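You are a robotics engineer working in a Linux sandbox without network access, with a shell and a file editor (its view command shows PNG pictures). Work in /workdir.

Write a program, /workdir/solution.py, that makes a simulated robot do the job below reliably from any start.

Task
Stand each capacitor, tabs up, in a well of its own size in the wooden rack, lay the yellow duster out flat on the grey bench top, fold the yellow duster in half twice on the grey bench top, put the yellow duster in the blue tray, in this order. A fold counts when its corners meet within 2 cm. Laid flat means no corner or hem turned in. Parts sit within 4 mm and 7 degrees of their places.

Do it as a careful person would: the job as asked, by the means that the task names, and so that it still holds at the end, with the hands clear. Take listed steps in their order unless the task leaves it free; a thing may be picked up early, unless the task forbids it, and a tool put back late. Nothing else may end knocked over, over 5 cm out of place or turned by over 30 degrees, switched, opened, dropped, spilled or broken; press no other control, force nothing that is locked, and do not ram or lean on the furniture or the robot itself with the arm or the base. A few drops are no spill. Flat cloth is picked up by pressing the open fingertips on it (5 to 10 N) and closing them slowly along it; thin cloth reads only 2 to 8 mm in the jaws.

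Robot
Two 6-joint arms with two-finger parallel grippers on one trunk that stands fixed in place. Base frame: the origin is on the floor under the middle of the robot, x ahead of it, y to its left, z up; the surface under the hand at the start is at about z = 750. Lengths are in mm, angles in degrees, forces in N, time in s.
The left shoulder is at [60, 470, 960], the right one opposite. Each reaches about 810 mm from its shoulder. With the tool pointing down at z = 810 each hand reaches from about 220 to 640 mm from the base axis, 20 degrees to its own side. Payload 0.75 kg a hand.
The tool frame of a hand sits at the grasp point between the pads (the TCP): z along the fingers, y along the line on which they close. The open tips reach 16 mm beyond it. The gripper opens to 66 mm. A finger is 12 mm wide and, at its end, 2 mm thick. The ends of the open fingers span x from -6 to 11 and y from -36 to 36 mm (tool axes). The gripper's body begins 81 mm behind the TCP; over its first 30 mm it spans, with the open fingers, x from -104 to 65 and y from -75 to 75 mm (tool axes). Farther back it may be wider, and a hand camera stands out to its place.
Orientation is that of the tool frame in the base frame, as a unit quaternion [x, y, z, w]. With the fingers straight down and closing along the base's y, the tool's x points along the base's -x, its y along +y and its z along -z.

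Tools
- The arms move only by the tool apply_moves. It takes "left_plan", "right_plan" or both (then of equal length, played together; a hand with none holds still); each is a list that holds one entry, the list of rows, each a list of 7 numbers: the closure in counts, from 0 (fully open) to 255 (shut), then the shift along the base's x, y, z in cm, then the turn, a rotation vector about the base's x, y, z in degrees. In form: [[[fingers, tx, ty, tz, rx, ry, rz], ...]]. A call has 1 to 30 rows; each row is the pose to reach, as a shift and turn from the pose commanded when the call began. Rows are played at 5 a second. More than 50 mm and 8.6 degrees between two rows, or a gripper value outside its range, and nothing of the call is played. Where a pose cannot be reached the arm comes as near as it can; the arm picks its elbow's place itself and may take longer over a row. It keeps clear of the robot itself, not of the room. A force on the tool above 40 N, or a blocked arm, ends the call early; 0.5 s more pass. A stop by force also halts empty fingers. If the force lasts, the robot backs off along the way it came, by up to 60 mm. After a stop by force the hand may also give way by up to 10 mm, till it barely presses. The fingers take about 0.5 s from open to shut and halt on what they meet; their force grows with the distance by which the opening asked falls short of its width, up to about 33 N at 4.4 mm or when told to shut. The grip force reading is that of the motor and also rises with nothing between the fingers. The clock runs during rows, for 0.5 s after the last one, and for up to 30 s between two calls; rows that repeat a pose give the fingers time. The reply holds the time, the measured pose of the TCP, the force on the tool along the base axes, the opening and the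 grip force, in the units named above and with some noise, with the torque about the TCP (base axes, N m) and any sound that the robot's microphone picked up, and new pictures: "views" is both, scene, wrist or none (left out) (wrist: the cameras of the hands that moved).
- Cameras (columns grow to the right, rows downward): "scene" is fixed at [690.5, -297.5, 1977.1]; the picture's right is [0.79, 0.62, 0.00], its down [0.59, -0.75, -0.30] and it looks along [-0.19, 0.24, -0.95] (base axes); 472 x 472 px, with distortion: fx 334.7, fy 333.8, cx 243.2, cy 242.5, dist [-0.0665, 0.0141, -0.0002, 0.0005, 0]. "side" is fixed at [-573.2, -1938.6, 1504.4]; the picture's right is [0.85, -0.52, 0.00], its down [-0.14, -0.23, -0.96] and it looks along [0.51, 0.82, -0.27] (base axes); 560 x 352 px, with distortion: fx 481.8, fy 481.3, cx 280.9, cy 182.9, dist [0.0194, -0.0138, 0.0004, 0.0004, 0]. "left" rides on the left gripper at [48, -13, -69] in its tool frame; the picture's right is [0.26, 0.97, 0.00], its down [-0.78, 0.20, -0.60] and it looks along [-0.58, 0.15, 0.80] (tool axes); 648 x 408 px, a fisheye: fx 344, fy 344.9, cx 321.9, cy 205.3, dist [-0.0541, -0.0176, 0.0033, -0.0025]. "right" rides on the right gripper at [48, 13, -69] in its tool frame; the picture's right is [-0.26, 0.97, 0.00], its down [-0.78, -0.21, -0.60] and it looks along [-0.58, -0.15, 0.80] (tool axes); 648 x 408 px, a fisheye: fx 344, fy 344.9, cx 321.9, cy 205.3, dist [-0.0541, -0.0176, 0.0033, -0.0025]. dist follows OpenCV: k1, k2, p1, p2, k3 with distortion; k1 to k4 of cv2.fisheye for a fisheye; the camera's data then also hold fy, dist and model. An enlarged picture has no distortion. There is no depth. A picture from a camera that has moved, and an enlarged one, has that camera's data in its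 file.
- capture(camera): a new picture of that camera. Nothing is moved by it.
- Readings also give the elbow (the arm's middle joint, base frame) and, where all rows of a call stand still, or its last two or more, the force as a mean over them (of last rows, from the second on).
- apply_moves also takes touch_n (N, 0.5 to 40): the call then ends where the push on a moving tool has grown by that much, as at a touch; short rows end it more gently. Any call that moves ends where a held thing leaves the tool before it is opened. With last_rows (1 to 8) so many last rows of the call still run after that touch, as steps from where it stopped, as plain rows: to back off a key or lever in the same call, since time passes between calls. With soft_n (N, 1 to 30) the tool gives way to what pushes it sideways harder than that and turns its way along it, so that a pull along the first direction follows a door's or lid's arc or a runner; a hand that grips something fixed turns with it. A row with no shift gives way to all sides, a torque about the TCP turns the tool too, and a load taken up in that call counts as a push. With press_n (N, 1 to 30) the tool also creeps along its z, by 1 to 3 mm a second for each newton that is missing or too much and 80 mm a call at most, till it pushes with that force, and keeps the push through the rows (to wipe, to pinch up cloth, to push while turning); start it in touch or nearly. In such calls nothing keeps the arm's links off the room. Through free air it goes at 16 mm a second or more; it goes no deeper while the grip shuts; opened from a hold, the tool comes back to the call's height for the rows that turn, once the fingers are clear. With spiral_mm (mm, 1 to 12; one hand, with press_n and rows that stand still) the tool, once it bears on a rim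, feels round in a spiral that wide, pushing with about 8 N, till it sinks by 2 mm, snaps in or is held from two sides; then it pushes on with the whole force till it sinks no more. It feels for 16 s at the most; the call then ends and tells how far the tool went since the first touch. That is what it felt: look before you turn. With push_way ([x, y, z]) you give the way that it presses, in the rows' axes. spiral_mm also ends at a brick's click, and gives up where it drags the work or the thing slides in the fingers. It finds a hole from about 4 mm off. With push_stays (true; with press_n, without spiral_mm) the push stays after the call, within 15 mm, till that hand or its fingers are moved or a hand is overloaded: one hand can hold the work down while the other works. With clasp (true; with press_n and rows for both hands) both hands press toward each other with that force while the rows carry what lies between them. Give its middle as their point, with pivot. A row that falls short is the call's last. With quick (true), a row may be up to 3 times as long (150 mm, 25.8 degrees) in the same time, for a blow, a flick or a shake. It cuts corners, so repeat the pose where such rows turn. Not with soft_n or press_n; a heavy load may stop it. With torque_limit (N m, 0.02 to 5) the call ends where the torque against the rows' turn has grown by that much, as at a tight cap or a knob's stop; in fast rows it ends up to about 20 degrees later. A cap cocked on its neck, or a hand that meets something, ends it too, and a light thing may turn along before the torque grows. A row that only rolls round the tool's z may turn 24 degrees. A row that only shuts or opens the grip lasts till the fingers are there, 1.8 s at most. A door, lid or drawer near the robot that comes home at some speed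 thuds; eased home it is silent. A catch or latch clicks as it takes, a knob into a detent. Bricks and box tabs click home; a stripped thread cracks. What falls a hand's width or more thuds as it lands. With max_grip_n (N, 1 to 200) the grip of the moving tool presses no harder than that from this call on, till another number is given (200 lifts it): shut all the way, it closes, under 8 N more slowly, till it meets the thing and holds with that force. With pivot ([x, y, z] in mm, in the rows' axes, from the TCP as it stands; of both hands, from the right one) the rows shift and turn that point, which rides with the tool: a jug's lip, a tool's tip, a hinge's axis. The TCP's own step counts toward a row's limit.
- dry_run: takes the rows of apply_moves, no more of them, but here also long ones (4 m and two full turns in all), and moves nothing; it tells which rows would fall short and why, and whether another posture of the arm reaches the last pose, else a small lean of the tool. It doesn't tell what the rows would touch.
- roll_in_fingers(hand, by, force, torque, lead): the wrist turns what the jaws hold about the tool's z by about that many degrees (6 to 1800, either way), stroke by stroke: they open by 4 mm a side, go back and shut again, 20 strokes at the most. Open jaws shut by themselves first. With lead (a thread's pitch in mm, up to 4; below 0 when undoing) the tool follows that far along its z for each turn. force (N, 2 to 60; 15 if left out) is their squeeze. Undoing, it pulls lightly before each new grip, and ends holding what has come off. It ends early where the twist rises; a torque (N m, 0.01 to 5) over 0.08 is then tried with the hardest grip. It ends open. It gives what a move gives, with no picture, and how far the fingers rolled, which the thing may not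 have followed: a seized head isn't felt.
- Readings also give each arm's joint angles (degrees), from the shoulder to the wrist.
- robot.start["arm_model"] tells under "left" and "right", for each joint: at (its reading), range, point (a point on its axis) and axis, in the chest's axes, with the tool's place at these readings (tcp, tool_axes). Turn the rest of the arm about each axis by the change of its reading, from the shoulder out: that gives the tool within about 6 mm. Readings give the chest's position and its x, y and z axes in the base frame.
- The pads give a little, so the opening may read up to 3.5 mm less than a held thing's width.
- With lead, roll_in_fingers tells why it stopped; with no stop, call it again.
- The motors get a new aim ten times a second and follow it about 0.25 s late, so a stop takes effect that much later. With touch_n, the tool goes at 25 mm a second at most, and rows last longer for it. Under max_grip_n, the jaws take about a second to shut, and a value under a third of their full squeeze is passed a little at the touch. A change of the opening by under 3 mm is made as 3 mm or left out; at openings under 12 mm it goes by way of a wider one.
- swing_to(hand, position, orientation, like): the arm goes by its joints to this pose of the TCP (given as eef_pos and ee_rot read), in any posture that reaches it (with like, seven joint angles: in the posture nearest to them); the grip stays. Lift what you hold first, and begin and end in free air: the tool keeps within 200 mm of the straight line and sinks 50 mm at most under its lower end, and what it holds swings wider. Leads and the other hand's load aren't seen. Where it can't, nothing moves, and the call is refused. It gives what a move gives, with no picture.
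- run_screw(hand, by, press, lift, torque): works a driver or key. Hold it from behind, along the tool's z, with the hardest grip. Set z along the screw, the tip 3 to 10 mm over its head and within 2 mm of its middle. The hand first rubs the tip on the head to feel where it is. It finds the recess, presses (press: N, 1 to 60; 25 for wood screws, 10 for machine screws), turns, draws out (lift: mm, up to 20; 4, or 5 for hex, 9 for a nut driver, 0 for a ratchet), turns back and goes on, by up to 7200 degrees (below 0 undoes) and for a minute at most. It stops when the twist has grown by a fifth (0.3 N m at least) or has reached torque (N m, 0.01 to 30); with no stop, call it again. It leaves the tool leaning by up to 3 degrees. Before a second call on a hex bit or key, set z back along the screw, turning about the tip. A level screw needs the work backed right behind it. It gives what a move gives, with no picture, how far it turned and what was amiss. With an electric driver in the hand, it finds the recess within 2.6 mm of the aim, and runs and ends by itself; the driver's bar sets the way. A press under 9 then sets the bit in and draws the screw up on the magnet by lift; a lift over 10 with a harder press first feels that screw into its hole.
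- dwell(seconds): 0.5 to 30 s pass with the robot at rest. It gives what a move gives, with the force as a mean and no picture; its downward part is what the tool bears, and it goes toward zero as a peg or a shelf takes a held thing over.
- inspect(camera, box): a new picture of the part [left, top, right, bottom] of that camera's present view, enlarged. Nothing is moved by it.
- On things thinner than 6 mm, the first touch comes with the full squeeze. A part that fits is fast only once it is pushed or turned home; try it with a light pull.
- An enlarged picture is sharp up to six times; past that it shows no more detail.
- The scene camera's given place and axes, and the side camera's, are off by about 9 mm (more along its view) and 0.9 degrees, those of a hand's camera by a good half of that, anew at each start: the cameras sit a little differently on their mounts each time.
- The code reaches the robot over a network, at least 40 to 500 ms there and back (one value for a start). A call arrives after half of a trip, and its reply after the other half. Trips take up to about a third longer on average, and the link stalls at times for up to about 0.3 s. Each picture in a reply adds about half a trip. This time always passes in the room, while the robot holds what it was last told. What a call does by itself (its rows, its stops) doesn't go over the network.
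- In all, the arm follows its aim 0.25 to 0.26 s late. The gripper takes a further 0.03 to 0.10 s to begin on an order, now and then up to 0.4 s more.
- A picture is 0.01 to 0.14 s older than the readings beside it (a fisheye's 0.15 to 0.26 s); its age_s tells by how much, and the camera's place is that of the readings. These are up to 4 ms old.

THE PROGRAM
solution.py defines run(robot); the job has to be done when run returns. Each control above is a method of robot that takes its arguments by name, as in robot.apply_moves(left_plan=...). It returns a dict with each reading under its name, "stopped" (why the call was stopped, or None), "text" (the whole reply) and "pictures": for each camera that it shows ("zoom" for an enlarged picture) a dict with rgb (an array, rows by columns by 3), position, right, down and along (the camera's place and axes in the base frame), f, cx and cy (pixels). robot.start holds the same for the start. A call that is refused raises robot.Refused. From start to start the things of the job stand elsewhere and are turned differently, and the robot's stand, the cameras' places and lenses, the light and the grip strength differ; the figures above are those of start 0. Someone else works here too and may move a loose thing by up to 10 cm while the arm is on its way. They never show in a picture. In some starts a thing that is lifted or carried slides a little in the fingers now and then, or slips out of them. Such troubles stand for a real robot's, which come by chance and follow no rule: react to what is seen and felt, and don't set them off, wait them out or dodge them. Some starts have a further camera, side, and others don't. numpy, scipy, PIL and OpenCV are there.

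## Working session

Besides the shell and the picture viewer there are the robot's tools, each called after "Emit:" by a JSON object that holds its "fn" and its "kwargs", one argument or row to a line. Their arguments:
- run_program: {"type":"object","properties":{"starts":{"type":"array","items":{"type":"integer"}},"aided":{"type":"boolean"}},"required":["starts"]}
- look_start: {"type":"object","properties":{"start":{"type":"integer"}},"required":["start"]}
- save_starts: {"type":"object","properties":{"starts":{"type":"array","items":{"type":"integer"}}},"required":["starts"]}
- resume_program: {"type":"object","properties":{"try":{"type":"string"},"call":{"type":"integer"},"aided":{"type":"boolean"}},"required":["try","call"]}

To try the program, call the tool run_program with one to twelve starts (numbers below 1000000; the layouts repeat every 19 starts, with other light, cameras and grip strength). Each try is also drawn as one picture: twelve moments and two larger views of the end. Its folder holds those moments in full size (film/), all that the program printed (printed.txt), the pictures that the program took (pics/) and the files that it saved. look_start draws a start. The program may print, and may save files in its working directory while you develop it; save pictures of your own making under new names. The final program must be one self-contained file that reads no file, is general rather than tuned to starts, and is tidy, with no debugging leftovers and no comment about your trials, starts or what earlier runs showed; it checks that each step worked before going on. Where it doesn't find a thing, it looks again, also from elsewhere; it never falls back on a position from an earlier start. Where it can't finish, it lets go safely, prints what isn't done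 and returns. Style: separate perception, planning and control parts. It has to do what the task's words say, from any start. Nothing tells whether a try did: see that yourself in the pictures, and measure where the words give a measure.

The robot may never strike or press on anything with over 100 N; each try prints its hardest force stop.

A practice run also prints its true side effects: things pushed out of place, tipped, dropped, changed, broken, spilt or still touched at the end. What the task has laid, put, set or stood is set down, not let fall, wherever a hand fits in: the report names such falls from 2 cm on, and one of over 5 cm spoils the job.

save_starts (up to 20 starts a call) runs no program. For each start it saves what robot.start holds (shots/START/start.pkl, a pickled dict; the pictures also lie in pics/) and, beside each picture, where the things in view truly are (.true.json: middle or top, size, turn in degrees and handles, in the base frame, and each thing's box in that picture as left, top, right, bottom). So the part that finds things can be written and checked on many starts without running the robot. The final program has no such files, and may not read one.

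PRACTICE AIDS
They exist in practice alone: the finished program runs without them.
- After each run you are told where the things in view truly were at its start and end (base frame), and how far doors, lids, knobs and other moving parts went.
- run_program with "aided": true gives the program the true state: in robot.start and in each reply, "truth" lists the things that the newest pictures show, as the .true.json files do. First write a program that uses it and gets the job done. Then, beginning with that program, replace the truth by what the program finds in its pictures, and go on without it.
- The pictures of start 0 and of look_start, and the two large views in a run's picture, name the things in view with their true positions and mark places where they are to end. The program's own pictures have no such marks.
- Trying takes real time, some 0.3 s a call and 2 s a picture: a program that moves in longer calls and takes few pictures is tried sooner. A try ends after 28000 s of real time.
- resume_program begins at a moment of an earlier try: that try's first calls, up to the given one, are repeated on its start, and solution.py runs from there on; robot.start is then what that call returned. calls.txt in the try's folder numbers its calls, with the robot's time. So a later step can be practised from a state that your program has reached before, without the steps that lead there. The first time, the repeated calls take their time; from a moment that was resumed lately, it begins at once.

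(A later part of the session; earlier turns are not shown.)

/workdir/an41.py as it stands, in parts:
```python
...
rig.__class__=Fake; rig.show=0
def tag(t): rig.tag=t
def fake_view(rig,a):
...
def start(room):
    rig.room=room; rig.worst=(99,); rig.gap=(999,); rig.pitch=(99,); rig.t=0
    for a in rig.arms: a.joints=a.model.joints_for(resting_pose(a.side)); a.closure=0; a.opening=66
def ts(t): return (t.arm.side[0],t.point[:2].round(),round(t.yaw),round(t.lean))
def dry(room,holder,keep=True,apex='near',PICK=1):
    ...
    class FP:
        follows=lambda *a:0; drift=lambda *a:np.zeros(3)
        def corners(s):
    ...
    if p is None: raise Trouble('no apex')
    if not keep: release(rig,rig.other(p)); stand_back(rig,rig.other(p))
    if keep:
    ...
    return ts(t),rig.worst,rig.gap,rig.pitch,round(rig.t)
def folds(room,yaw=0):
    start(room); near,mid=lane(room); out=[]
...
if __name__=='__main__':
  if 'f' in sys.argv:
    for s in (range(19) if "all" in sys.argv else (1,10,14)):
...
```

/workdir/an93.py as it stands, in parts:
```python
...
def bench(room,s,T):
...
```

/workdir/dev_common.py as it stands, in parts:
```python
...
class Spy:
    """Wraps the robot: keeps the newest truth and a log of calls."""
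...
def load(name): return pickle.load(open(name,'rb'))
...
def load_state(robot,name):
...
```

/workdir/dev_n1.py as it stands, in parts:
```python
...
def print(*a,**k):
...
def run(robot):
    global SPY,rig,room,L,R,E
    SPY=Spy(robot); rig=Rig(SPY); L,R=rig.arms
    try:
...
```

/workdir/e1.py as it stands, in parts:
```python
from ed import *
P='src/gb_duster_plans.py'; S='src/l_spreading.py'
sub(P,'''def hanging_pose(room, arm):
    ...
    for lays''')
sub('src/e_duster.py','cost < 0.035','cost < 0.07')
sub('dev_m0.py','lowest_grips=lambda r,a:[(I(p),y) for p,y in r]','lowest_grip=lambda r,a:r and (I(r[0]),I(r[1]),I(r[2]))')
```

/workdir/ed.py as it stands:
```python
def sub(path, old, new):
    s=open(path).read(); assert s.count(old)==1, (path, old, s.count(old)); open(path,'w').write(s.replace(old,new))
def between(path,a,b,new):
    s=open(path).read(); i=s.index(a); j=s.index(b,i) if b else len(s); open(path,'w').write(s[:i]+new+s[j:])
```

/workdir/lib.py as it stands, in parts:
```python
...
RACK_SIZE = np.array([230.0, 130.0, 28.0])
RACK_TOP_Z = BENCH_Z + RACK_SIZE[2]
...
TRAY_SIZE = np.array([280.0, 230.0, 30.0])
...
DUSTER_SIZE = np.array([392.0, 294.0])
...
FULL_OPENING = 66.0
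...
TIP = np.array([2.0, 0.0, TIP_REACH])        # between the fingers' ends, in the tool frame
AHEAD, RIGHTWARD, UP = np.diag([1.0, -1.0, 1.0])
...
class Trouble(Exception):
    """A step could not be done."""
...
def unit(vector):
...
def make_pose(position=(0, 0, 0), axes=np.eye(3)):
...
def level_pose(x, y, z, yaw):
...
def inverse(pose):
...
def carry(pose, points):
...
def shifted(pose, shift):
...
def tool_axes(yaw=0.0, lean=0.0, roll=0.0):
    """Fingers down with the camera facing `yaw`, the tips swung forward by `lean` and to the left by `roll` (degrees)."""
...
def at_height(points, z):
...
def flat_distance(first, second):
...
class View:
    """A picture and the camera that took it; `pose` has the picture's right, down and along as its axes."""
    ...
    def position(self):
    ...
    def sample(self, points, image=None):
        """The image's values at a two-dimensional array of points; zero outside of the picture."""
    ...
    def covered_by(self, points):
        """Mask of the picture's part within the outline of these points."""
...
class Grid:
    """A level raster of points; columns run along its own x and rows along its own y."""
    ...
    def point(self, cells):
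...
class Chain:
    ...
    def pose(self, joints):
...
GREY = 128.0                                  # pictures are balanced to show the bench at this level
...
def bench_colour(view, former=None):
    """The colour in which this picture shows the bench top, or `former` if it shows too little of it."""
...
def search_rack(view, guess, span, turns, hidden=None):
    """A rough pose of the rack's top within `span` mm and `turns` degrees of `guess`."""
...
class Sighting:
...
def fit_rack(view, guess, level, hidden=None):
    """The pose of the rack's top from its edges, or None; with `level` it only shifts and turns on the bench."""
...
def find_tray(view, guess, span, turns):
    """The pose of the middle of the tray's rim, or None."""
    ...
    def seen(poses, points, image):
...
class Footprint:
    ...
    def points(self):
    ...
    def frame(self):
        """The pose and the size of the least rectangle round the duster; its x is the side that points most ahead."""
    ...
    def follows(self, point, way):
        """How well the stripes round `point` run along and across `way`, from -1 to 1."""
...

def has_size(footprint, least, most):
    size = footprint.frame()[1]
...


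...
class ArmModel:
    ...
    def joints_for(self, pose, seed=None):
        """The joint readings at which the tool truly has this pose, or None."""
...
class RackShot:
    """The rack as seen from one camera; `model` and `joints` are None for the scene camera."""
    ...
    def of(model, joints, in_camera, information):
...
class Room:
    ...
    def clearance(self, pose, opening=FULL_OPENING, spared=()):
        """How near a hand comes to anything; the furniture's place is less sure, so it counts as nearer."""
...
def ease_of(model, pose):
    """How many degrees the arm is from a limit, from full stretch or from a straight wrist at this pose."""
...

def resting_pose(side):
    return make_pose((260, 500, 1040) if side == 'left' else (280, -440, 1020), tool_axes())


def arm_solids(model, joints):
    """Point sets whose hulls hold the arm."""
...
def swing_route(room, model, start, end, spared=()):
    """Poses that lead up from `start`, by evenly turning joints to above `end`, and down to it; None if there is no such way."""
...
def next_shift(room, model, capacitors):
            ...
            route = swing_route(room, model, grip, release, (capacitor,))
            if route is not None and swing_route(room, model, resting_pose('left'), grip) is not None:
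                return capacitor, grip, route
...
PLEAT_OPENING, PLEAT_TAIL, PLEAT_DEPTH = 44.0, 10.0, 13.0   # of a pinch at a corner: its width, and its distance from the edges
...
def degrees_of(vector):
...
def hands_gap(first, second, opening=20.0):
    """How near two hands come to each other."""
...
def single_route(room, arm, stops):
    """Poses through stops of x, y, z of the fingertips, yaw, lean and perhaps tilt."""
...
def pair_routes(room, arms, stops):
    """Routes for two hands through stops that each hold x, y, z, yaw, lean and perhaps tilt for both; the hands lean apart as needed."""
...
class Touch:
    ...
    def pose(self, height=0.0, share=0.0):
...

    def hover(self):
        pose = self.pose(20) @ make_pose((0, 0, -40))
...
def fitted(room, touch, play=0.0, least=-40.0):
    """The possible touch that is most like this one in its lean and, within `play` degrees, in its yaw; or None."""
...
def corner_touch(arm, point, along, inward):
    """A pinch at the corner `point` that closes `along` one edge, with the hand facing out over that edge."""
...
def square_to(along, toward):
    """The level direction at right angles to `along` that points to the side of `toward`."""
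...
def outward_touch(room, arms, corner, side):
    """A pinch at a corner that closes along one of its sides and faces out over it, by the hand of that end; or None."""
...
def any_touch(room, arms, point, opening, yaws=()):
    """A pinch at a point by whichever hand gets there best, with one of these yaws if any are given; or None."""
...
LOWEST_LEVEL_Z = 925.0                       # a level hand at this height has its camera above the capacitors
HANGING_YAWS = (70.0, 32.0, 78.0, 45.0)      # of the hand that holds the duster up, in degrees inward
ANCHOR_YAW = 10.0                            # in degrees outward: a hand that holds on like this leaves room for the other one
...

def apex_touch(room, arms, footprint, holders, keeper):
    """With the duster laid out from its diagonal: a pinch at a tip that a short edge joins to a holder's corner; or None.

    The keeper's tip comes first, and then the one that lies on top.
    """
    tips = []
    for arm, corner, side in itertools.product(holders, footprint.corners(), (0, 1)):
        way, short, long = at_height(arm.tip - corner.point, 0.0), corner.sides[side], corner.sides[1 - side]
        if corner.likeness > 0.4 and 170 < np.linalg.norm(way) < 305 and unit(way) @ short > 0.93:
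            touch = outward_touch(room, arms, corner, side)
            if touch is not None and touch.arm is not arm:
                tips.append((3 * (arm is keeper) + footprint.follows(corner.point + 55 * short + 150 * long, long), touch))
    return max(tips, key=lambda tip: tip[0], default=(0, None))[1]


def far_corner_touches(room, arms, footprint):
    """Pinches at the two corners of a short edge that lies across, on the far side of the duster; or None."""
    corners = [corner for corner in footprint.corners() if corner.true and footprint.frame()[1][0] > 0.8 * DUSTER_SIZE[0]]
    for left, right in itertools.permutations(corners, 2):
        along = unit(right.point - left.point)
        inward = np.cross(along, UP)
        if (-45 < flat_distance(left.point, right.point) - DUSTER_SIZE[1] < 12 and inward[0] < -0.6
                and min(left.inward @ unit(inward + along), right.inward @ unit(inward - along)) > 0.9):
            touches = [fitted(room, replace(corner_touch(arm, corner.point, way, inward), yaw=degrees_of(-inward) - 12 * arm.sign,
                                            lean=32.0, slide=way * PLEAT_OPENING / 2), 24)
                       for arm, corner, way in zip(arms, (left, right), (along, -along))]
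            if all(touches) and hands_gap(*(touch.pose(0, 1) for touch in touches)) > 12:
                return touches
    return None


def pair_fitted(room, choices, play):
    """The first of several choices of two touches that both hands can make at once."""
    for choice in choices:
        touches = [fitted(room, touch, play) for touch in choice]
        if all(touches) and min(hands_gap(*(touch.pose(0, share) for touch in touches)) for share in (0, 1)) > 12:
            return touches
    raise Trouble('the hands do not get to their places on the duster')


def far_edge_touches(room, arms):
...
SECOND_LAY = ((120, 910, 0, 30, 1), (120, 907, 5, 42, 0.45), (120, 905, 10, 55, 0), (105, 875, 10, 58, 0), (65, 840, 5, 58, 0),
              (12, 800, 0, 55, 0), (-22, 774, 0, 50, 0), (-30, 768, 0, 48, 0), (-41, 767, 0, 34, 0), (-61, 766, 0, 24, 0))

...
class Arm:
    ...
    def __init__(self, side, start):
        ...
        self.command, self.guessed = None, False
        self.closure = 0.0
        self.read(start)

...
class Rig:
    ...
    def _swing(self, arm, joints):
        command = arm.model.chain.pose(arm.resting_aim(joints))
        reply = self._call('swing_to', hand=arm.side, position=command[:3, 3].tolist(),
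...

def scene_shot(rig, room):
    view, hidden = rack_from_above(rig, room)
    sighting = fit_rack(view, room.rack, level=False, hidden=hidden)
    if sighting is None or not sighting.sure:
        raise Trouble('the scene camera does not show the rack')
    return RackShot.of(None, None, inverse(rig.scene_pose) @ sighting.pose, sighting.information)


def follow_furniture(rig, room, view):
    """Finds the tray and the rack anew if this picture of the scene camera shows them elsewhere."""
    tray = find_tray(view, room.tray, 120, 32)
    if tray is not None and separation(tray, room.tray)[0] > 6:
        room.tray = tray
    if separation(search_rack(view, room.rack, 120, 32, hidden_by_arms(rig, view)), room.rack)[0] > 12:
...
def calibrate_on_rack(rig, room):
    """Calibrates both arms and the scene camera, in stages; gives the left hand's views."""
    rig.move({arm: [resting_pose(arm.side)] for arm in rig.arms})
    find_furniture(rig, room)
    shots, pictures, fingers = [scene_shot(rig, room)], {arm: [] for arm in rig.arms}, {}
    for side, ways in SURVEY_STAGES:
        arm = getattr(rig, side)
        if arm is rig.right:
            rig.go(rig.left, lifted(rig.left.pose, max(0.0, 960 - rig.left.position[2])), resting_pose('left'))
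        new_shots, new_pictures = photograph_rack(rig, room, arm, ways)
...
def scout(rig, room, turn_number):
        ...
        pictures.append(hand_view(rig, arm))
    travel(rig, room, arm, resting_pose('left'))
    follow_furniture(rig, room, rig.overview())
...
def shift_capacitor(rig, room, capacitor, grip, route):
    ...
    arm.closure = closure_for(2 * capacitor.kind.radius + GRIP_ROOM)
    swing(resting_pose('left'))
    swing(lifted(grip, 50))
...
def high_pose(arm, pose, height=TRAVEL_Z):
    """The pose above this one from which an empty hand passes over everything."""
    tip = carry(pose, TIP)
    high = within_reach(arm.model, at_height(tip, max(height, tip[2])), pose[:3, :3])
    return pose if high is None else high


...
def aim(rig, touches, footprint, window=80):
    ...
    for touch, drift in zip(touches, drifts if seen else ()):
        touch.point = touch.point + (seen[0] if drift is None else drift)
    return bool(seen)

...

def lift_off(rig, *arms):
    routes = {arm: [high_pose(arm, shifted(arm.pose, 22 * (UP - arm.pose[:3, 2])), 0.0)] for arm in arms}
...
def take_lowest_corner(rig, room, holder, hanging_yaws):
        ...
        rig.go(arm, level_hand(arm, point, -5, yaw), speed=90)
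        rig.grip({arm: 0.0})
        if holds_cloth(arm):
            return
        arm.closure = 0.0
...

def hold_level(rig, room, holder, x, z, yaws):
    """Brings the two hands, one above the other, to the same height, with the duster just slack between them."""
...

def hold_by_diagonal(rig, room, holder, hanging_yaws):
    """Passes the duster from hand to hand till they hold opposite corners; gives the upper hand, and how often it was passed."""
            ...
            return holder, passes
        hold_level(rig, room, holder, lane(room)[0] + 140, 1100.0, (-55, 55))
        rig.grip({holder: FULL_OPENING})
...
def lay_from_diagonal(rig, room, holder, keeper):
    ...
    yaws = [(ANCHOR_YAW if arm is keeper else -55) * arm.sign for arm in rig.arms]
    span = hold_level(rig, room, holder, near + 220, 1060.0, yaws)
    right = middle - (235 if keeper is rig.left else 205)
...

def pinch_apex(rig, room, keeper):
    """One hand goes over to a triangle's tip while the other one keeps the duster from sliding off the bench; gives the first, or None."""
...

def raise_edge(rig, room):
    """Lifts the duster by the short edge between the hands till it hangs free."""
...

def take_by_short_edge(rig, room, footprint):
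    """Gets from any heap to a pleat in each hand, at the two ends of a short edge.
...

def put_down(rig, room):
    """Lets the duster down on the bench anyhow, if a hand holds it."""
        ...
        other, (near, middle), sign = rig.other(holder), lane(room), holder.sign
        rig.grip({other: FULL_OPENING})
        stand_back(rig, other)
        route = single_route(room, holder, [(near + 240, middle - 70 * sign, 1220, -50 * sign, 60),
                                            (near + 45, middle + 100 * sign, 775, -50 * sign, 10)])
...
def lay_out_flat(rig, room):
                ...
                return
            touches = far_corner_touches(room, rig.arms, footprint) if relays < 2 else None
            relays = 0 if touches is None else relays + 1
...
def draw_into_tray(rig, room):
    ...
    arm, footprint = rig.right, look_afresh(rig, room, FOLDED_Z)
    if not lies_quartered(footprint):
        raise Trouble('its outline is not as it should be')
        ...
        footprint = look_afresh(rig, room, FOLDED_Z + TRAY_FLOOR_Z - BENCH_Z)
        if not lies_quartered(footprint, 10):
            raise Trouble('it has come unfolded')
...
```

```bash
cd /workdir; cat > an102.py <<'E'
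from off import *
import re
rig,E=load_state(None,'runs/012_start13/racked.pkl'); L,R=rig.arms
rooms=load('rooms.pkl')
cams={}
for f in glob.glob('runs/*/pics/000_scene.json')+glob.glob('shots/*/pics/000_scene.json'):
    s=int(re.search(r'(?:start|shots/)(\d+)',f).group(1))
    cams[s]=f
cands=[(260,500,1040,0),(190,320,1040,-50),(230,400,1040,-25),(200,570,1040,35),(215,500,1040,0),(130,290,1040,-70),(200,500,1150,0)]
print([ (c,round(ease_of(L.model,make_pose(c[:3],tool_axes(c[3])))), round(rooms[1].clearance(make_pose(c[:3],tool_axes(c[3]))))) for c in cands])
for s in sorted(cams):
    v=View(pic(cams[s][:-5]+'.png')); room=rooms[s%19]; near,mid=lane(room)
    rack=Grid(room.rack,RACK_SIZE,8).points.reshape(-1,3)
    lanep=Grid(level_pose(near+200,mid,750,0),(430,320),8).points.reshape(-1,3)
    out=[]
    for c in cands:
        q=L.model.joints_for(make_pose(c[:3],tool_axes(c[3])))
        if q is None: out.append('   -   '); continue
        h=np.any([v.covered_by(x) for x in arm_solids(L.model,q)],0)
        out.append('%3.0f/%3.0f'%(100*v.sample(rack,h).mean(),100*v.sample(lanep,h).mean()))
    q=R.model.joints_for(resting_pose('right')); h=np.any([v.covered_by(x) for x in arm_solids(R.model,q)],0)
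    tray=Grid(room.tray,TRAY_SIZE,8).points.reshape(-1,3)
    print(s,v.position.round(),room.rack[:2,3].round(),*out,'| R tray %.0f lane %.0f'%(100*v.sample(tray,h).mean(),100*v.sample(lanep,h).mean()))
E
python3 an102.py
```

```text
[((260, 500, 1040, 0), 37, 68), ((190, 320, 1040, -50), 37, 184), ((230, 400, 1040, -25), 36, 164), ((200, 570, 1040, 35), 35, -13), ((215, 500, 1040, 0), 34, 68), ((130, 290, 1040, -70), 37, 184), ((200, 500, 1150, 0), 13, 68)]
0 [ 690. -298. 1977.] [ 533.  343.]   0/  0   0/  0   0/  0   0/  0   0/  0   0/  0   0/  0 | R tray 0 lane 0
1 [   55.   176.  1971.] [ 519.  316.]   0/  0   0/  0   2/  0   0/  0   0/  0   0/  0   0/  0 | R tray 0 lane 0
2 [ 746.  -32. 2022.] [ 529.  416.]   0/  0   0/  0   0/  0   0/  0   0/  0   0/  0   0/  0 | R tray 0 lane 0
3 [  754.   232.  2037.] [ 545.  391.]   0/  0   0/  0   0/  0   0/  0   0/  0   0/  0   0/  0 | R tray 0 lane 0
4 [  729.    66.  2053.] [ 592.  443.]   0/  0   0/  0   0/  0   0/  0   0/  0   0/  0   0/  0 | R tray 0 lane 0
5 [  831.   214.  2002.] [ 629.  302.]   0/  0   0/  0   0/  0   0/  0   0/  0   0/  0   0/  0 | R tray 0 lane 0
6 [  733.   198.  2046.] [ 562.  388.]   0/  0   0/  0   0/  0   0/  0   0/  0   0/  0   0/  0 | R tray 0 lane 0
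7 [ 742. -248. 1956.] [ 582.  376.]   0/  0   0/  0   0/  0   0/  0   0/  0   0/  0   0/  0 | R tray 0 lane 0
8 [ 623. -188. 1986.] [ 565.  334.]   0/  0   0/  0   0/  0   0/  0   0/  0   0/  0   0/  0 | R tray 0 lane 0
9 [ 575.  -60. 2062.] [ 608.  343.]   0/  0   0/  0   0/  0   0/  0   0/  0   0/  0   0/  0 | R tray 0 lane 0
10 [ -32.  126. 2337.] [ 543.  396.]   0/  0   0/  0   0/  0   0/  0   0/  0   0/  0   0/  0 | R tray 0 lane 0
11 [-137.   12. 1476.] [ 512.  438.]   0/  0  51/  0   0/  0   0/  0   0/  0  88/  0   0/  0 | R tray 0 lane 0
12 [ 883.  -72. 1991.] [ 529.  356.]   0/  0   0/  0   0/  0   0/  0   0/  0   0/  0   0/  0 | R tray 0 lane 0
13 [  704.   217.  2042.] [ 621.  366.]   0/  0   0/  0   0/  0   0/  0   0/  0   0/  0   0/  0 | R tray 0 lane 0
14 [  682.    31.  2036.] [ 555.  318.]   0/  0   0/  0   0/  0   0/  0   0/  0   0/  0   0/  0 | R tray 0 lane 0
15 [  773.   136.  2040.] [ 529.  408.]   0/  0   0/  0   0/  0   0/  0   0/  0   0/  0   0/  0 | R tray 0 lane 0
16 [  753.   203.  2025.] [ 515.  363.]   0/  0   0/  0   0/  0   0/  0   0/  0   0/  0   0/  0 | R tray 0 lane 0
17 [ 890. -121. 1942.] [ 556.  330.]   0/  0   0/  0   0/  0   0/  0   0/  0   0/  0   0/  0 | R tray 0 lane 0
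18 [ 820.  -28. 1990.] [ 554.  444.]   0/  0   0/  0   0/  0   0/  0   0/  0   0/  0   0/  0 | R tray 0 lane 0
20 [ -82.  170. 2293.] [ 519.  316.]   0/  0   0/  0   6/  0   0/  0   0/  0   0/  1   0/  0 | R tray 0 lane 0
21 [ -60.  431. 2292.] [ 529.  416.]  18/  0   0/  5   2/  0   0/  0   4/  0   0/  5  10/  0 | R tray 0 lane 0
23 [ 179. -110. 2013.] [ 592.  443.]   0/  0   0/  0   0/  0   0/  0   0/  0   0/  0   0/  0 | R tray 0 lane 0
27 [  897.     2.  1960.] [ 565.  334.]   0/  0   0/  0   0/  0   0/  0   0/  0   0/  0   0/  0 | R tray 0 lane 0
29 [  760.   287.  2015.] [ 543.  396.]   0/  0   0/  0   0/  0   0/  0   0/  0   0/  0   0/  0 | R tray 0 lane 0
30 [   65.    71.  1958.] [ 512.  438.]   0/  0   0/  0   5/  0   0/  0   0/  0   0/  0   0/  0 | R tray 0 lane 0
31 [  838.   276.  2010.] [ 529.  356.]   0/  0   0/  0   0/  0   0/  0   0/  0   0/  0   0/  0 | R tray 0 lane 0
32 [ 595. -108. 2037.] [ 621.  366.]   0/  0   0/  0   0/  0   0/  0   0/  0   0/  0   0/  0 | R tray 0 lane 0
34 [  430.    50.  2070.] [ 529.  408.]   0/  0   0/  0   0/  0   0/  0   0/  0   0/  0   0/  0 | R tray 0 lane 0
35 [ 410. -250. 2005.] [ 515.  363.]   0/  0   0/  0   0/  0   0/  0   0/  0   0/  0   0/  0 | R tray 0 lane 0
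36 [  486.    36.  2030.] [ 556.  330.]   0/  0   0/  0   0/  0   0/  0   0/  0   0/  0   0/  0 | R tray 0 lane 0
37 [  754.   176.  2017.] [ 554.  444.]   0/  0   0/  0   0/  0   0/  0   0/  0   0/  0   0/  0 | R tray 0 lane 0
```

```bash
cd /workdir; cat runs/121_start21/log.txt | head -30; ls runs/121_start21/pics | head -30; python3 mont.py v/a.png 3 400 $(ls runs/121_start21/pics/*.png | grep -v "000_" | head -6)
```

```text
Looking round again: the scene camera does not show the rack.
Looking round again: the scene camera does not show the rack.
Looking round again: the scene camera does not show the rack.
GAVE UP the robot could not be calibrated on the rack
000_left.json
000_left.png
000_right.json
000_right.png
000_scene.json
000_scene.png
000_side.json
000_side.png
005_scene.json
005_scene.png
006_scene.json
006_scene.png
007_zoom.json
007_zoom.png
009_scene.json
009_scene.png
010_scene.json
010_scene.png
011_zoom.json
011_zoom.png
013_scene.json
013_scene.png
014_scene.json
014_scene.png
015_zoom.json
015_zoom.png
016_scene.json
016_scene.png
```

View /workdir/v/a.png

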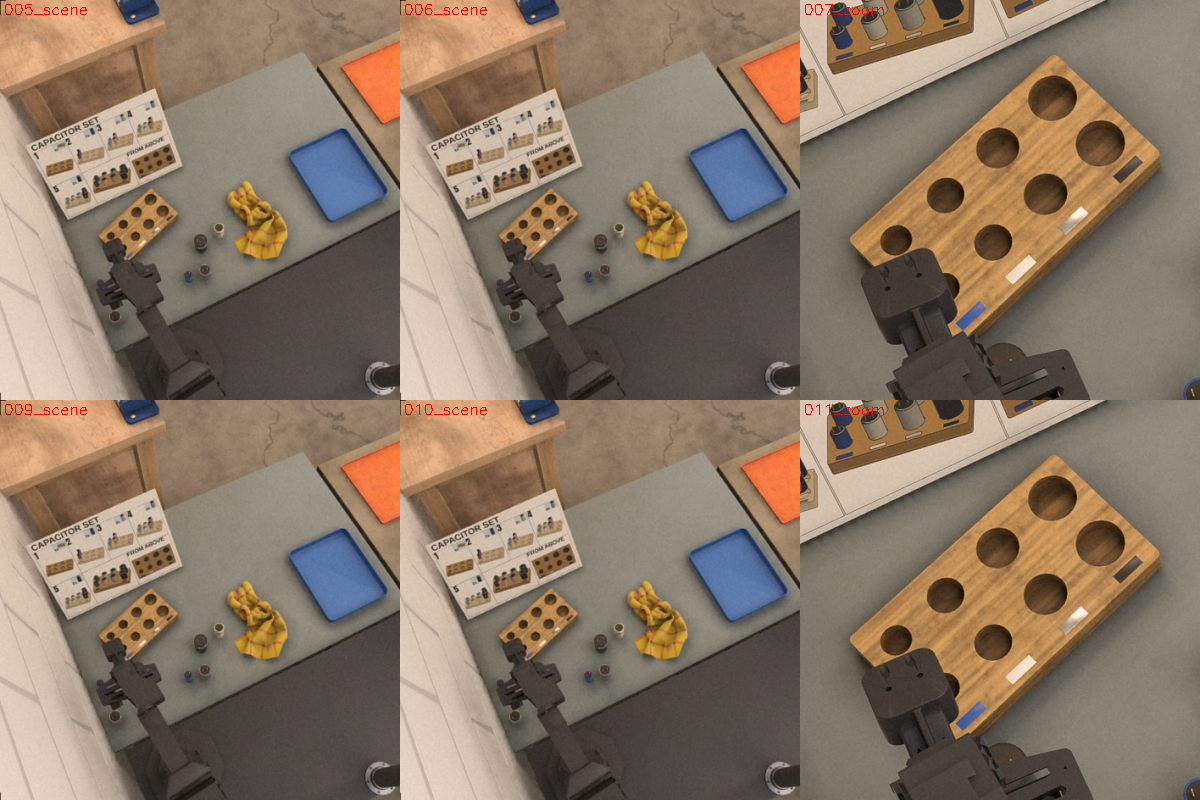

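```bash
cd /workdir; cat > an103.py <<'E'
from off import *
import re
rig,E=load_state(None,'runs/012_start13/racked.pkl'); L,R=rig.arms
rooms=load('rooms.pkl')
for d in sorted(glob.glob('runs/121_start*')):
    s=int(d.split('start')[1])
    fs=sorted(glob.glob(d+'/pics/*.png'),key=lambda f:int(f.split('/')[-1].split('_')[0]))
    z=[f for f in fs if 'zoom' in f][0]; sc=[f for f in fs if 'scene' in f][2]
    v0=View(pic(sc)); col=bench_colour(v0); v0.rgb*=GREY/col
    def hid(v): return np.any([v.covered_by(x) for a in (L,R) for x in arm_solids(a.model,a.model.joints_for(resting_pose(a.side)))],0)
    rough=search_rack(v0,level_pose(520,200,RACK_TOP_Z,-np.pi/2),320,88,hid(v0))
    v=View(pic(z)); v.rgb*=GREY/bench_colour(v,col); h=hid(v)
    p=search_rack(v,rough,12,4,h)
    a=fit_rack(v,p,True,h); b=fit_rack(v,a.pose,False,h)
    print(s,v.position.round(),a.support,round(a.share,2),np.linalg.eigvalsh(a.information)[0].round(2),'|',b.support,round(b.share,2),np.linalg.eigvalsh(b.information)[:3].round(2))
E
python3 an103.py
```

```text
20 [ -82.  170. 2293.] 448 0.81 82.46 | 482 0.94 [  0.42  13.5   29.31]
21 [ -60.  431. 2292.] 374 0.79 52.05 | 407 0.94 [  0.18  11.63  20.59]
23 [ 179. -110. 2013.] 181 0.33 20.18 | 490 1.0 [  0.32  23.93  91.44]
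27 [  897.     2.  1960.] 485 0.87 85.94 | 447 0.91 [  0.28  12.27  32.8 ]
29 [  760.   287.  2015.] 522 0.94 117.23 | 454 0.88 [ 0.45  3.5   6.33]
30 [   65.    71.  1958.] 374 0.67 35.48 | 487 0.99 [  0.31  18.65  45.94]
31 [  838.   276.  2010.] 270 0.49 49.89 | 446 0.91 [  0.5    6.08  11.17]
32 [ 595. -108. 2037.] 360 0.65 42.6 | 487 0.99 [  0.31  10.77  34.86]
34 [  430.    50.  2070.] 554 1.0 208.04 | 488 1.0 [  0.31   5.96  25.03]
35 [ 410. -250. 2005.] 527 0.95 147.99 | 481 0.98 [  0.35  22.    79.22]
36 [  486.    36.  2030.] 384 0.69 54.62 | 483 0.99 [  0.34   5.92  16.06]
37 [  754.   176.  2017.] 486 0.87 87.34 | 449 0.92 [  0.33   6.64  14.85]
```

```bash
cd /workdir; for f in runs/121_start*/log.txt runs/120_start*/log.txt runs/119_start*/log.txt; do grep -B1 -E "^  lies_(quartered|halved) " $f | grep -v "^--" | paste - - | sed -E 's/ +/ /g' | awk -v f=$(dirname $f | xargs basename) '{a=0; for(i=1;i<=NF;i++){if($i=="area")a=$(i+1); if($i=="frame"){w=$(i+1);h=$(i+2)}; if($i=="spread"){sp=$(i+1); nm=$(i+2)}}; gsub(/[\[\],]/,"",w); gsub(/[\[\],]/,"",h); if (a>0) printf "%s call %s %s %s %sx%s fill %.3f spread %s\n", f,$3,nm,$NF,w,h,a*1000/(w*h),sp}'; done | grep -E "quartered|121"
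```

```text
121_start20 call 502 lies_halved True 203x302 fill 0.984 spread 300
121_start20 call 532 lies_quartered True 205x151 fill 0.966 spread 12
121_start20 call 550 lies_quartered True 203x151 fill 0.972 spread 11
121_start23 call 430 lies_halved False 199x308 fill 0.948 spread 306
121_start27 call 412 lies_halved True 200x304 fill 0.972 spread 302
121_start27 call 444 lies_quartered True 203x147 fill 0.962 spread 41
121_start27 call 462 lies_quartered True 198x154 fill 0.967 spread 13
121_start29 call 331 lies_halved True 199x301 fill 0.983 spread 298
121_start29 call 361 lies_quartered True 201x155 fill 0.969 spread 17
121_start29 call 379 lies_quartered True 201x154 fill 0.966 spread 12
121_start30 call 314 lies_halved False 201x309 fill 0.974 spread 306
121_start31 call 415 lies_halved True 200x304 fill 0.972 spread 302
121_start31 call 445 lies_quartered True 200x160 fill 0.947 spread 17
121_start31 call 463 lies_quartered True 198x153 fill 0.970 spread 9
121_start32 call 518 lies_halved True 200x299 fill 0.978 spread 297
121_start32 call 558 lies_quartered True 202x153 fill 0.961 spread 13
121_start32 call 576 lies_quartered True 215x161 fill 0.878 spread 45
121_start35 call 423 lies_halved True 200x303 fill 0.982 spread 298
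121_start35 call 456 lies_halved True 200x302 fill 0.988 spread 295
121_start35 call 486 lies_quartered True 201x151 fill 0.965 spread 15
121_start35 call 504 lies_quartered True 198x152 fill 0.977 spread 7grep: runs/119_start*/log.txt: No such file or directory
```

```bash
cd /workdir; cp -r src src_batchA; cat > p1.py <<'E'
from ed import *
g='src/g_planning.py'; gb='src/gb_duster_plans.py'; j='src/j_survey.py'; k='src/k_racking.py'; l='src/l_spreading.py'; m='src/m_folding.py'; e='src/e_duster.py'; h='src/h_control.py'
# 1 rests
between(g,"def resting_pose(side):","def arm_solids",'''# Where the hands wait; the left one has a choice, as it may hide the rack from the scene camera.
RESTS = {'left': [make_pose((260, 500, 1040), tool_axes()), make_pose((190, 320, 1040), tool_axes(-50))],
         'right': [make_pose((280, -440, 1020), tool_axes())]}


''')
sub(g,"swing_route(room, model, resting_pose('left'), grip)","swing_route(room, model, RESTS['left'][0], grip)")
sub(h,"        self.closure = 0.0\n        self.read(start)","        self.closure, self.rest = 0.0, RESTS[side][0]\n        self.read(start)")
between(j,"def scene_shot","def follow_furniture",'''def scene_shot(rig, room):
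    """Sights the rack with the scene camera; if the left arm hides it, that rests elsewhere from now on."""
    for rest in RESTS['left']:
        rig.left.rest = rest
        rig.move({arm: [arm.rest] for arm in rig.arms})
        view, hidden = rack_from_above(rig, room)
        sighting = fit_rack(view, room.rack, level=False, hidden=hidden)
        if sighting is not None and sighting.support > 200 and sighting.share > 0.6:
            return RackShot.of(None, None, inverse(rig.scene_pose) @ sighting.pose, sighting.information)
    raise Trouble('the scene camera does not show the rack')


''')
sub(j,"""    rig.move({arm: [resting_pose(arm.side)] for arm in rig.arms})
    find_furniture(rig, room)
    shots, pictures, fingers = [scene_shot(rig, room)], {arm: [] for arm in rig.arms}, {}
""","""    shots, pictures, fingers = [scene_shot(rig, room)], {arm: [] for arm in rig.arms}, {}
    find_furniture(rig, room)
""")
sub(j,"resting_pose('left'))","rig.left.rest)")
sub(j,"resting_pose('right')","rig.right.rest")
sub(k,"travel(rig, room, arm, resting_pose('left'))","travel(rig, room, arm, arm.rest)")
s=open(k).read().replace("swing(resting_pose('left'))","swing(RESTS['left'][0])"); open(k,'w').write(s)
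sub(l,"resting_pose(arm.side)","arm.rest")
# 9 tray
sub(j,"""    tray = find_tray(view, room.tray, 120, 32)
    if tray is not None and separation(tray, room.tray)[0] > 6:""","""    tray = next((tray for tray in (find_tray(view, room.tray, *scope) for scope in ((120, 32), (320, 88))) if tray is not None), room.tray)
    if separation(tray, room.tray)[0] > 6:""")
# 8
sub(l,"""    tip = carry(pose, TIP)
    high = within""","""    tip = carry(pose, TIP)
    if tip[2] >= height and ease_of(arm.model, pose) > 3:
        return pose
    high = within""")
sub(l,"        touch.point = touch.point + (seen[0] if drift is None else drift)\n","        touch.shift(seen[0] if drift is None else drift)\n")
sub(gb,"""    def hover(self):""","""    def shift(self, drift):
        \"\"\"Moves the place a little; the hand leans out more if the arm needs that.\"\"\"
        self.point = self.point + drift
        leans = (lean for lean in self.lean + np.arange(0.0, 13.0, 3.0)
                 if all(ease_of(self.arm.model, replace(self, lean=lean).pose(15, share)) > 2 for share in (0, 1)))
        self.lean = next(leans, self.lean)

    def hover(self):""")
# 10
sub(l,"""        rig.grip({arm: 0.0})
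        if holds_cloth(arm):
            return""","""        rig.grip({arm: 0.0})
        if arm.opening > 1.15:               # on less, the fingers have just the tip and will lose it
            return""")
# 2
between(l,"def hold_level","def hold_by_diagonal",'''def hold_level(rig, room, holder, x, z, yaws, lean):
    """Brings the two hands, one above the other, to the same height, with the duster just slack between them."""
    arms, middle = rig.arms, lane(room)[1] + 20
    span = 0.93 * np.linalg.norm(holder.tip - rig.other(holder).tip)
    height = (z + (rig.left.tip[2] + rig.right.tip[2]) / 2) / 2 + 20
    half_way = {arm: np.r_[x - 40, middle + arm.sign * 0.35 * span, height + (0.33 if arm is holder else -0.33) * span,
                           -75 * arm.sign, 0.4 * lean + 51] for arm in arms}
    stops = [[np.r_[arm.tip, degrees_of(arm.pose[:3, 2]), 85] for arm in arms], [half_way[arm] for arm in arms],
             [np.r_[x, middle + arm.sign * span / 2, z, yaw, lean] for arm, yaw in zip(arms, yaws)]]
    carry_duster(rig, pair_routes(room, arms, stops))
    return span


''')
sub(l,"hold_level(rig, room, holder, lane(room)[0] + 140, 1100.0, (-55, 55))","hold_level(rig, room, holder, lane(room)[0] + 140, SWINGING_Z, (-55, 55), 80)")
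sub(l,"hold_level(rig, room, holder, near + 220, 1060.0, yaws)","hold_level(rig, room, holder, near + 220, 1060.0, yaws, 35)")
sub(gb,"HANGING_YAWS =","SWINGING_Z = 1345.0                          # a duster that swings from this height passes over everything\nHANGING_YAWS =")
# 3, 4
between(l,"def pinch_apex","def raise_edge",'''def release_beside_tray(rig, room, arm):
    """Lets a corner go, but not over the tray, on which it might catch; a hand that holds on near by goes along."""
    aside = lane(room)[1] - 95 - arm.tip[1]
    if holds_cloth(arm) and aside > 0:
        movers = [each for each in filter(holds_cloth, rig.arms) if flat_distance(each.tip, arm.tip) < 330]
        carry_duster(rig, {each: [shifted(each.pose, (20, aside, 50 * (len(movers) - 1)))] for each in movers})
    release(rig, arm)


def pinch_apex(rig, room, keeper):
    """One hand goes over to a triangle's tip while the other one keeps the duster from sliding off the bench; gives the first, or None."""
    for last_try in (False, True):
        footprint = look_at_duster(rig, room)
        touch = apex_touch(room, rig.arms, footprint, filter(holds_cloth, rig.arms), keeper)
        if touch is None:
            break
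        anchor = rig.other(touch.arm)
        if holds_cloth(touch.arm):
            release_beside_tray(rig, room, touch.arm)
            if anchor is not keeper:
                carry_duster(rig, {anchor: single_route(room, anchor, [np.r_[anchor.tip, ANCHOR_YAW * anchor.sign, 5]])})
        if (aim(rig, [touch], footprint) or last_try) and pinchers(rig, [touch], 7):
            return touch.arm
        stand_back(rig, touch.arm)
    return None


''')
sub(l,'''def lift_off(rig, *arms):''','''def pinchers(rig, touches, force):
    """Tries to pinch up pleats; gives the hands that have got one, and opens the others."""
    with suppress(Trouble):
        pinch_up(rig, touches, force)
    for touch in touches:
        if not holds_cloth(touch.arm):
            release(rig, touch.arm)
    return [touch.arm for touch in touches if holds_cloth(touch.arm)]


def lift_off(rig, *arms):''')
between(l,"def take_by_short_edge","def put_down",'''def take_by_short_edge(rig, room, holder, neat):
    """Gets from a grip anywhere on the duster to a pleat in each hand, at the two ends of a short edge.

    Only a `neat` pleat, one that was pinched on a flat corner, lets that corner lie flat again, so it takes two such;
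    the hand that has the first one is the keeper.
    """
    idle_lays = 0
    for lays in range(5):
        stand_back(rig, rig.other(holder))
        holder, passes = hold_by_diagonal(rig, room, holder, np.roll(HANGING_YAWS, min(0, 1 - lays)))
        keeper = holder if neat and passes == 0 else None
        lay_from_diagonal(rig, room, holder, keeper)
        pincher = pinch_apex(rig, room, keeper)
        if pincher is not None and rig.other(pincher) is keeper:
            return
        idle_lays = 0 if pincher else idle_lays + 1
        holder = pincher or max(rig.arms, key=lambda arm: (holds_cloth(arm), arm is keeper))
        neat = holder in (pincher, keeper)
        release_beside_tray(rig, room, rig.other(holder))
        if idle_lays == 2:
            break
    raise Trouble('the duster does not open out')


def take_up(rig, room, footprint, corners):
    """Gets a short edge into the hands, beginning with these touches on flat corners if there are any."""
    if corners and not aim(rig, corners, footprint):
        raise Trouble('it is not where it was')
    touches = corners or [first_touch(room, rig.arms, footprint)]
    if not corners:
        hover(rig, touches)
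    holders = pinchers(rig, touches, 7 if corners else 10)
    if not holders:
        raise Trouble('the fingers miss it')
    if len(holders) == 1:
        take_by_short_edge(rig, room, holders[0], neat=bool(corners))


''')
between(l,"            touches = far_corner_touches(room, rig.arms, footprint) if","            raise_edge",'''            corners = far_corner_touches(room, rig.arms, footprint)[:2 if relays < 2 else 1]
            relays = relays + 1 if len(corners) == 2 else 0
            take_up(rig, room, footprint, corners)
''')
sub(l,"""        rig.grip({other: FULL_OPENING})
        stand_back(rig, other)
        route""","""        rig.grip({other: FULL_OPENING})
        stand_back(rig, other)
        route""")
between(gb,"def apex_touch","def pair_fitted",'''def apex_touch(room, arms, footprint, holders, keeper):
    """With the duster laid out from its diagonal: a pinch at a tip that a short edge joins to a holder's corner; or None.

    The tip of the triangle that lies on top comes first; the keeper's tip is of no use unless it is that one.
    """
    tips = []
    for arm, corner, side in itertools.product(holders, footprint.corners(), (0, 1)):
        way, short, long = at_height(arm.tip - corner.point, 0.0), corner.sides[side], corner.sides[1 - side]
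        if corner.likeness > 0.4 and 170 < np.linalg.norm(way) < 275 and unit(way) @ short > 0.93:
            touch = outward_touch(room, arms, corner, side)
            on_top = footprint.follows(corner.point + 55 * short + 150 * long, long)
            if touch is not None and touch.arm is not arm and (arm is not keeper or on_top > 0.6):
                tips.append(((arm is keeper) + on_top, touch))
    return max(tips, key=lambda tip: tip[0], default=(0, None))[1]


def far_corner_touch(room, arms, point, along, inward):
    """A pinch at a far corner that closes along the far edge, by the hand of that side; or None."""
    arm = arms[int(along[1] > 0)]
    return fitted(room, replace(corner_touch(arm, point, along, inward), yaw=degrees_of(-inward) - 12 * arm.sign, lean=32.0,
                                slide=along * PLEAT_OPENING / 2), 24)


def far_corner_touches(room, arms, footprint):
    """If the duster lies lengthwise: pinches at both its far corners, or at one, or at none, as far as these lie flat."""
    corners = [corner for corner in footprint.corners() if corner.true and footprint.frame()[1][0] > 0.8 * DUSTER_SIZE[0]]
    for left, right in itertools.permutations(corners, 2):
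        along = unit(right.point - left.point)
        inward = np.cross(along, UP)
        if (-45 < flat_distance(left.point, right.point) - DUSTER_SIZE[1] < 12 and inward[0] < -0.6 and along[1] < 0
                and min(left.inward @ unit(inward + along), right.inward @ unit(inward - along)) > 0.9):
            touches = [far_corner_touch(room, arms, corner.point, way, inward) for corner, way in ((left, along), (right, -along))]
            if all(touches) and hands_gap(*(touch.pose(0, 1) for touch in touches)) > 12:
                return touches
    for corner in corners if footprint.area > 0.75 * DUSTER_SIZE.prod() else ():
        along = corner.sides[np.argmax(np.abs(corner.sides[:, 1]))]
        inward = square_to(along, corner.inward)
        if inward[0] < -0.9 and corner.point[0] > footprint.points[:, 0].max() - 60:
            if touch := far_corner_touch(room, arms, corner.point, along, inward):
                return [touch]
    return []


''')
# 7
sub(gb,"(-41, 767, 0, 34, 0), (-61, 766, 0, 24, 0))","(-41, 767, 0, 34, 0), (-61, 766, 0, 24, 0), (-95, 766, 0, 24, 0))")
# 5, 6
between(e,"def has_size",None,'''def is_oblong(footprint, least, most, fill):
    """Whether the rectangle round the duster has a size within these limits, and is filled by at least this share."""
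    size = footprint.frame()[1]
    return bool(np.all((size > least) & (size < most))) and footprint.area > fill * size.prod()


def lies_halved(footprint):
    """A layer that lies askew makes the outline larger and less square, and a hem that is turned in makes it smaller."""
    return is_oblong(footprint, DUSTER_SIZE / (2, 1) - 7, DUSTER_SIZE / (2, 1) + 17, 0.965)


def lies_quartered(footprint):
    return is_oblong(footprint, DUSTER_SIZE / 2 - 8, DUSTER_SIZE / 2 + 16, 0.94)
''')
sub(m,"lies_quartered(footprint, 10)","lies_quartered(footprint)")
E
python3 p1.py; grep -n "resting_pose" src/*.py *.py | grep -v "^an[0-9]*.py\|^lib.py\|^solution.py" | head; grep -n "SECOND_LAY = " -A3 src/gb_duster_plans.py; awk 'length>140{print FILENAME": "FNR}' src/*.py
```

```text
dev_caps.py:16:    rig.go(rig.left,resting_pose('left'))
dev_d1.py:11:    rig.go(arm,resting_pose('left')); return out
dev_k1.py:19:    rig.grip({R:30}); rig.go(R,lifted(R.pose,80),resting_pose('right'))
dev_k15.py:29:        rig.go(a,shifted(at(6),(depth/2,0,0)),free=False); rig.grip({a:20}); rig.go(a,shifted(at(50),(depth,0,0)),resting_pose(a.side))
dev_k3.py:32:    rig.grip({L:30,R:30}); rig.move({a:[lifted(a.pose,100),resting_pose(a.side)] for a in(L,R)})
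dev_k4.py:22:    rig.grip({L:30,R:30}); rig.move({a:[lifted(a.pose,100),resting_pose(a.side)] for a in(L,R)})
dev_k5.py:10:    rig.move({a:[lifted(a.pose,60),resting_pose(a.side)] for a in(L,R)})
dev_k6.py:8:    rig.move({a:[lifted(a.pose,60),resting_pose(a.side)] for a in(L,R)})
dev_p1.py:7:    rig.move({a:[resting_pose(a.side)] for a in rig.arms}); rig.grip({L:0.,R:0.})
p1.py:4:between(g,"def resting_pose(side):","def arm_solids",'''# Where the hands wait; the left one has a choice, as it may hide the rack from the scene camera.
386:SECOND_LAY = ((120, 910, 0, 30, 1), (120, 907, 5, 42, 0.45), (120, 905, 10, 55, 0), (105, 875, 10, 58, 0), (65, 840, 5, 58, 0),
387-              (12, 800, 0, 55, 0), (-22, 774, 0, 50, 0), (-30, 768, 0, 48, 0), (-41, 767, 0, 34, 0), (-61, 766, 0, 24, 0), (-95, 766, 0, 24, 0))
388-
389-
src/gb_duster_plans.py: 387
```

```bash
cd /workdir; python3 - <<'E'
from ed import *
gb='src/gb_duster_plans.py'
sub(gb,"(-41, 767, 0, 34, 0), (-61, 766, 0, 24, 0), (-95, 766, 0, 24, 0))","(-41, 767, 0, 34, 0), (-61, 766, 0, 24, 0),\n              (-95, 766, 0, 24, 0))")
sub('an41.py',"a.joints=a.model.joints_for(resting_pose(a.side));","a.rest=RESTS[a.side][REST if a is L else 0]; a.joints=a.model.joints_for(a.rest);")
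sub('an41.py',"def tag(t)","REST=int('alt' in sys.argv)\ndef tag(t)")
sub('an41.py',"follows=lambda *a:0;","follows=lambda *a:1;")
sub('an41.py',"release(rig,rig.other(p)); stand_back","tag('beside'); release_beside_tray(rig,room,rig.other(p)); stand_back")
sub('an41.py',"def folds(room",'''def passing(room,holder,drop):
    start(room); near,mid=lane(room); dx=room.bench[0,3]-600
    tag('first'); t=any_touch(room,[holder],np.array([389+dx,125 if holder is L else 0,751.5]),40.)
    hover(rig,[t]); pinch_up(rig,[t],7); tag('pass'); drops=[drop]*3+[462]*20
    class Sil:
        def __init__(s,v,h,top): s.origin=v.position; s.left=np.cross(UP,unit(at_height(top-s.origin,0))); s.p=top+(20,10,-drop if rig.right.closure<200 and holder is L or rig.left.closure<200 and holder is R else -462)
        def tips(s,n): return unit(s.p-s.origin)[None]
        def section(s,p): return np.array([-1,1])*10
    lib.Silhouette=Sil
    h,n=hold_by_diagonal(rig,room,holder,HANGING_YAWS)
    return h.side,n,rig.worst,rig.gap,rig.pitch,round(rig.t)
def folds(room''')
sub('an41.py',"  if 'f' in sys.argv:","""  if 'p' in sys.argv:
    for s in (1,11):
      for a in (L,R):
        for d in (230,300,390):
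          try: print(s,a.side,d,*passing(rooms[s],a,d))
          except Trouble as e: print(s,a.side,d,'TROUBLE',rig.tag,e)
  elif 'f' in sys.argv:""")
sub('dev_n1.py',"SPY=Spy(robot); rig=Rig(SPY); L,R=rig.arms","SPY=Spy(robot); rig=Rig(SPY); L,R=rig.arms; E={}")
E
python3 build.py lib; python3 undef.py lib.py; (time python3 an41.py p) > /tmp/p.txt 2>&1 & cd /workdir; sleep 2; time python3 an41.py; wait; cat /tmp/p.txt
```

```text
undefined {}
unused ['run']
unused methods []
long lines 0 lines 3229
   yaw 114 13 left () ('r', array([ 445.,   92.]), 57, 32) (-2, 'lay', 'right', array([630., -96., 764.])) (42, 'lay') (25, 'lay', 'left') 105
   yaw 114 1 left () ('r', array([ 445.,   92.]), 57, 32) (-6, 'lay', 'left', array([ 629.,  156.,  775.])) (43, 'lay') (25, 'lay', 'left') 106
   yaw 114 11 left () ('r', array([ 445.,   92.]), 57, 32) (4, 'lay', 'right', array([642., -96., 764.])) (48, 'lay') (25, 'lay', 'left') 105
   yaw 114 15 left () ('r', array([ 445.,   92.]), 57, 32) (-2, 'lay', 'right', array([630., -96., 764.])) (39, 'lay') (25, 'lay', 'left') 106
   yaw -116 1 right () ('l', array([445., -56.]), -57, 23) (-6, 'lay', 'left', array([ 629.,  156.,  775.])) (43, 'lay') (25, 'lay', 'left') 105
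   yaw 69 1 left (False, 'far', -1) ('l', array([445., -56.]), -57, 23) (25, 'diag', 'left', array([ 284.,  241.,  775.])) (57, 'apex') (31, 'diag', 'left') 77
   yaw 114 1 left (False,) ('r', array([ 445.,  122.]), 57, 44) (13, 'apex', 'right', array([ 447.,  125.,  758.])) (58, 'apex') (17, 'apex', 'right') 76
   yaw -67 1 right (True, 'near', -1) ('l', array([445., -56.]), -57, 23) (-6, 'lay', 'left', array([ 629.,  156.,  775.])) (43, 'lay') (25, 'lay', 'left') 106
   yaw -116 11 right () ('l', array([445., -56.]), -57, 23) (4, 'lay', 'right', array([642., -96., 764.])) (48, 'lay') (25, 'lay', 'left') 104
   yaw 69 11 left (False, 'far', -1) ('l', array([445., -56.]), -57, 23) (25, 'diag', 'left', array([ 284.,  241.,  775.])) (57, 'apex') (31, 'diag', 'left') 77
   yaw 114 11 left (False,) ('r', array([ 445.,  122.]), 57, 44) (13, 'apex', 'right', array([ 447.,  125.,  758.])) (58, 'apex') (17, 'apex', 'right') 76
   yaw -67 11 right (True, 'near', -1) ('l', array([445., -56.]), -57, 23) (4, 'lay', 'right', array([642., -96., 764.])) (48, 'lay') (25, 'lay', 'left') 105
1 left 230 right 1 (38, 'pass', 'left', array([ 437.,   99.,  944.])) (99, 'pass') (29, 'pass', 'right') 57
1 left 300 right 1 (38, 'pass', 'left', array([ 437.,   99.,  944.])) (160, 'pass') (28, 'pass', 'right') 57
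1 left 390 right 1 (38, 'pass', 'left', array([ 437.,   99.,  944.])) (228, 'pass') (30, 'pass', 'right') 53
1 right 230 left 1 (47, 'pass', 'left', array([ 479.,  125.,  954.])) (111, 'pass') (35, 'pass', 'right') 58
1 right 300 left 1 (47, 'pass', 'left', array([ 479.,  125.,  954.])) (168, 'pass') (35, 'pass', 'right') 58
1 right 390 left 1 (47, 'pass', 'left', array([ 479.,  125.,  954.])) (202, 'pass') (37, 'pass', 'right') 54
11 left 230 right 1 (66, 'pass', 'left', array([ 412.,   84.,  938.])) (99, 'pass') (29, 'pass', 'right') 57
11 left 300 right 1 (66, 'pass', 'left', array([ 412.,   84.,  938.])) (160, 'pass') (28, 'pass', 'right') 57
11 left 390 right 1 (66, 'pass', 'left', array([ 412.,   84.,  938.])) (228, 'pass') (30, 'pass', 'right') 53
11 right 230 left 1 (70, 'first', 'right', array([ 338.,    2.,  755.])) (111, 'pass') (35, 'pass', 'right') 57
11 right 300 left 1 (70, 'first', 'right', array([ 338.,    2.,  755.])) (168, 'pass') (35, 'pass', 'right') 58
11 right 390 left 1 (70, 'first', 'right', array([ 338.,    2.,  755.])) (202, 'pass') (37, 'pass', 'right') 53

real	0m16.540s
user	0m14.281s
sys	0m0.244s
real	0m40.036s
user	0m51.475s
sys	0m0.550s
```

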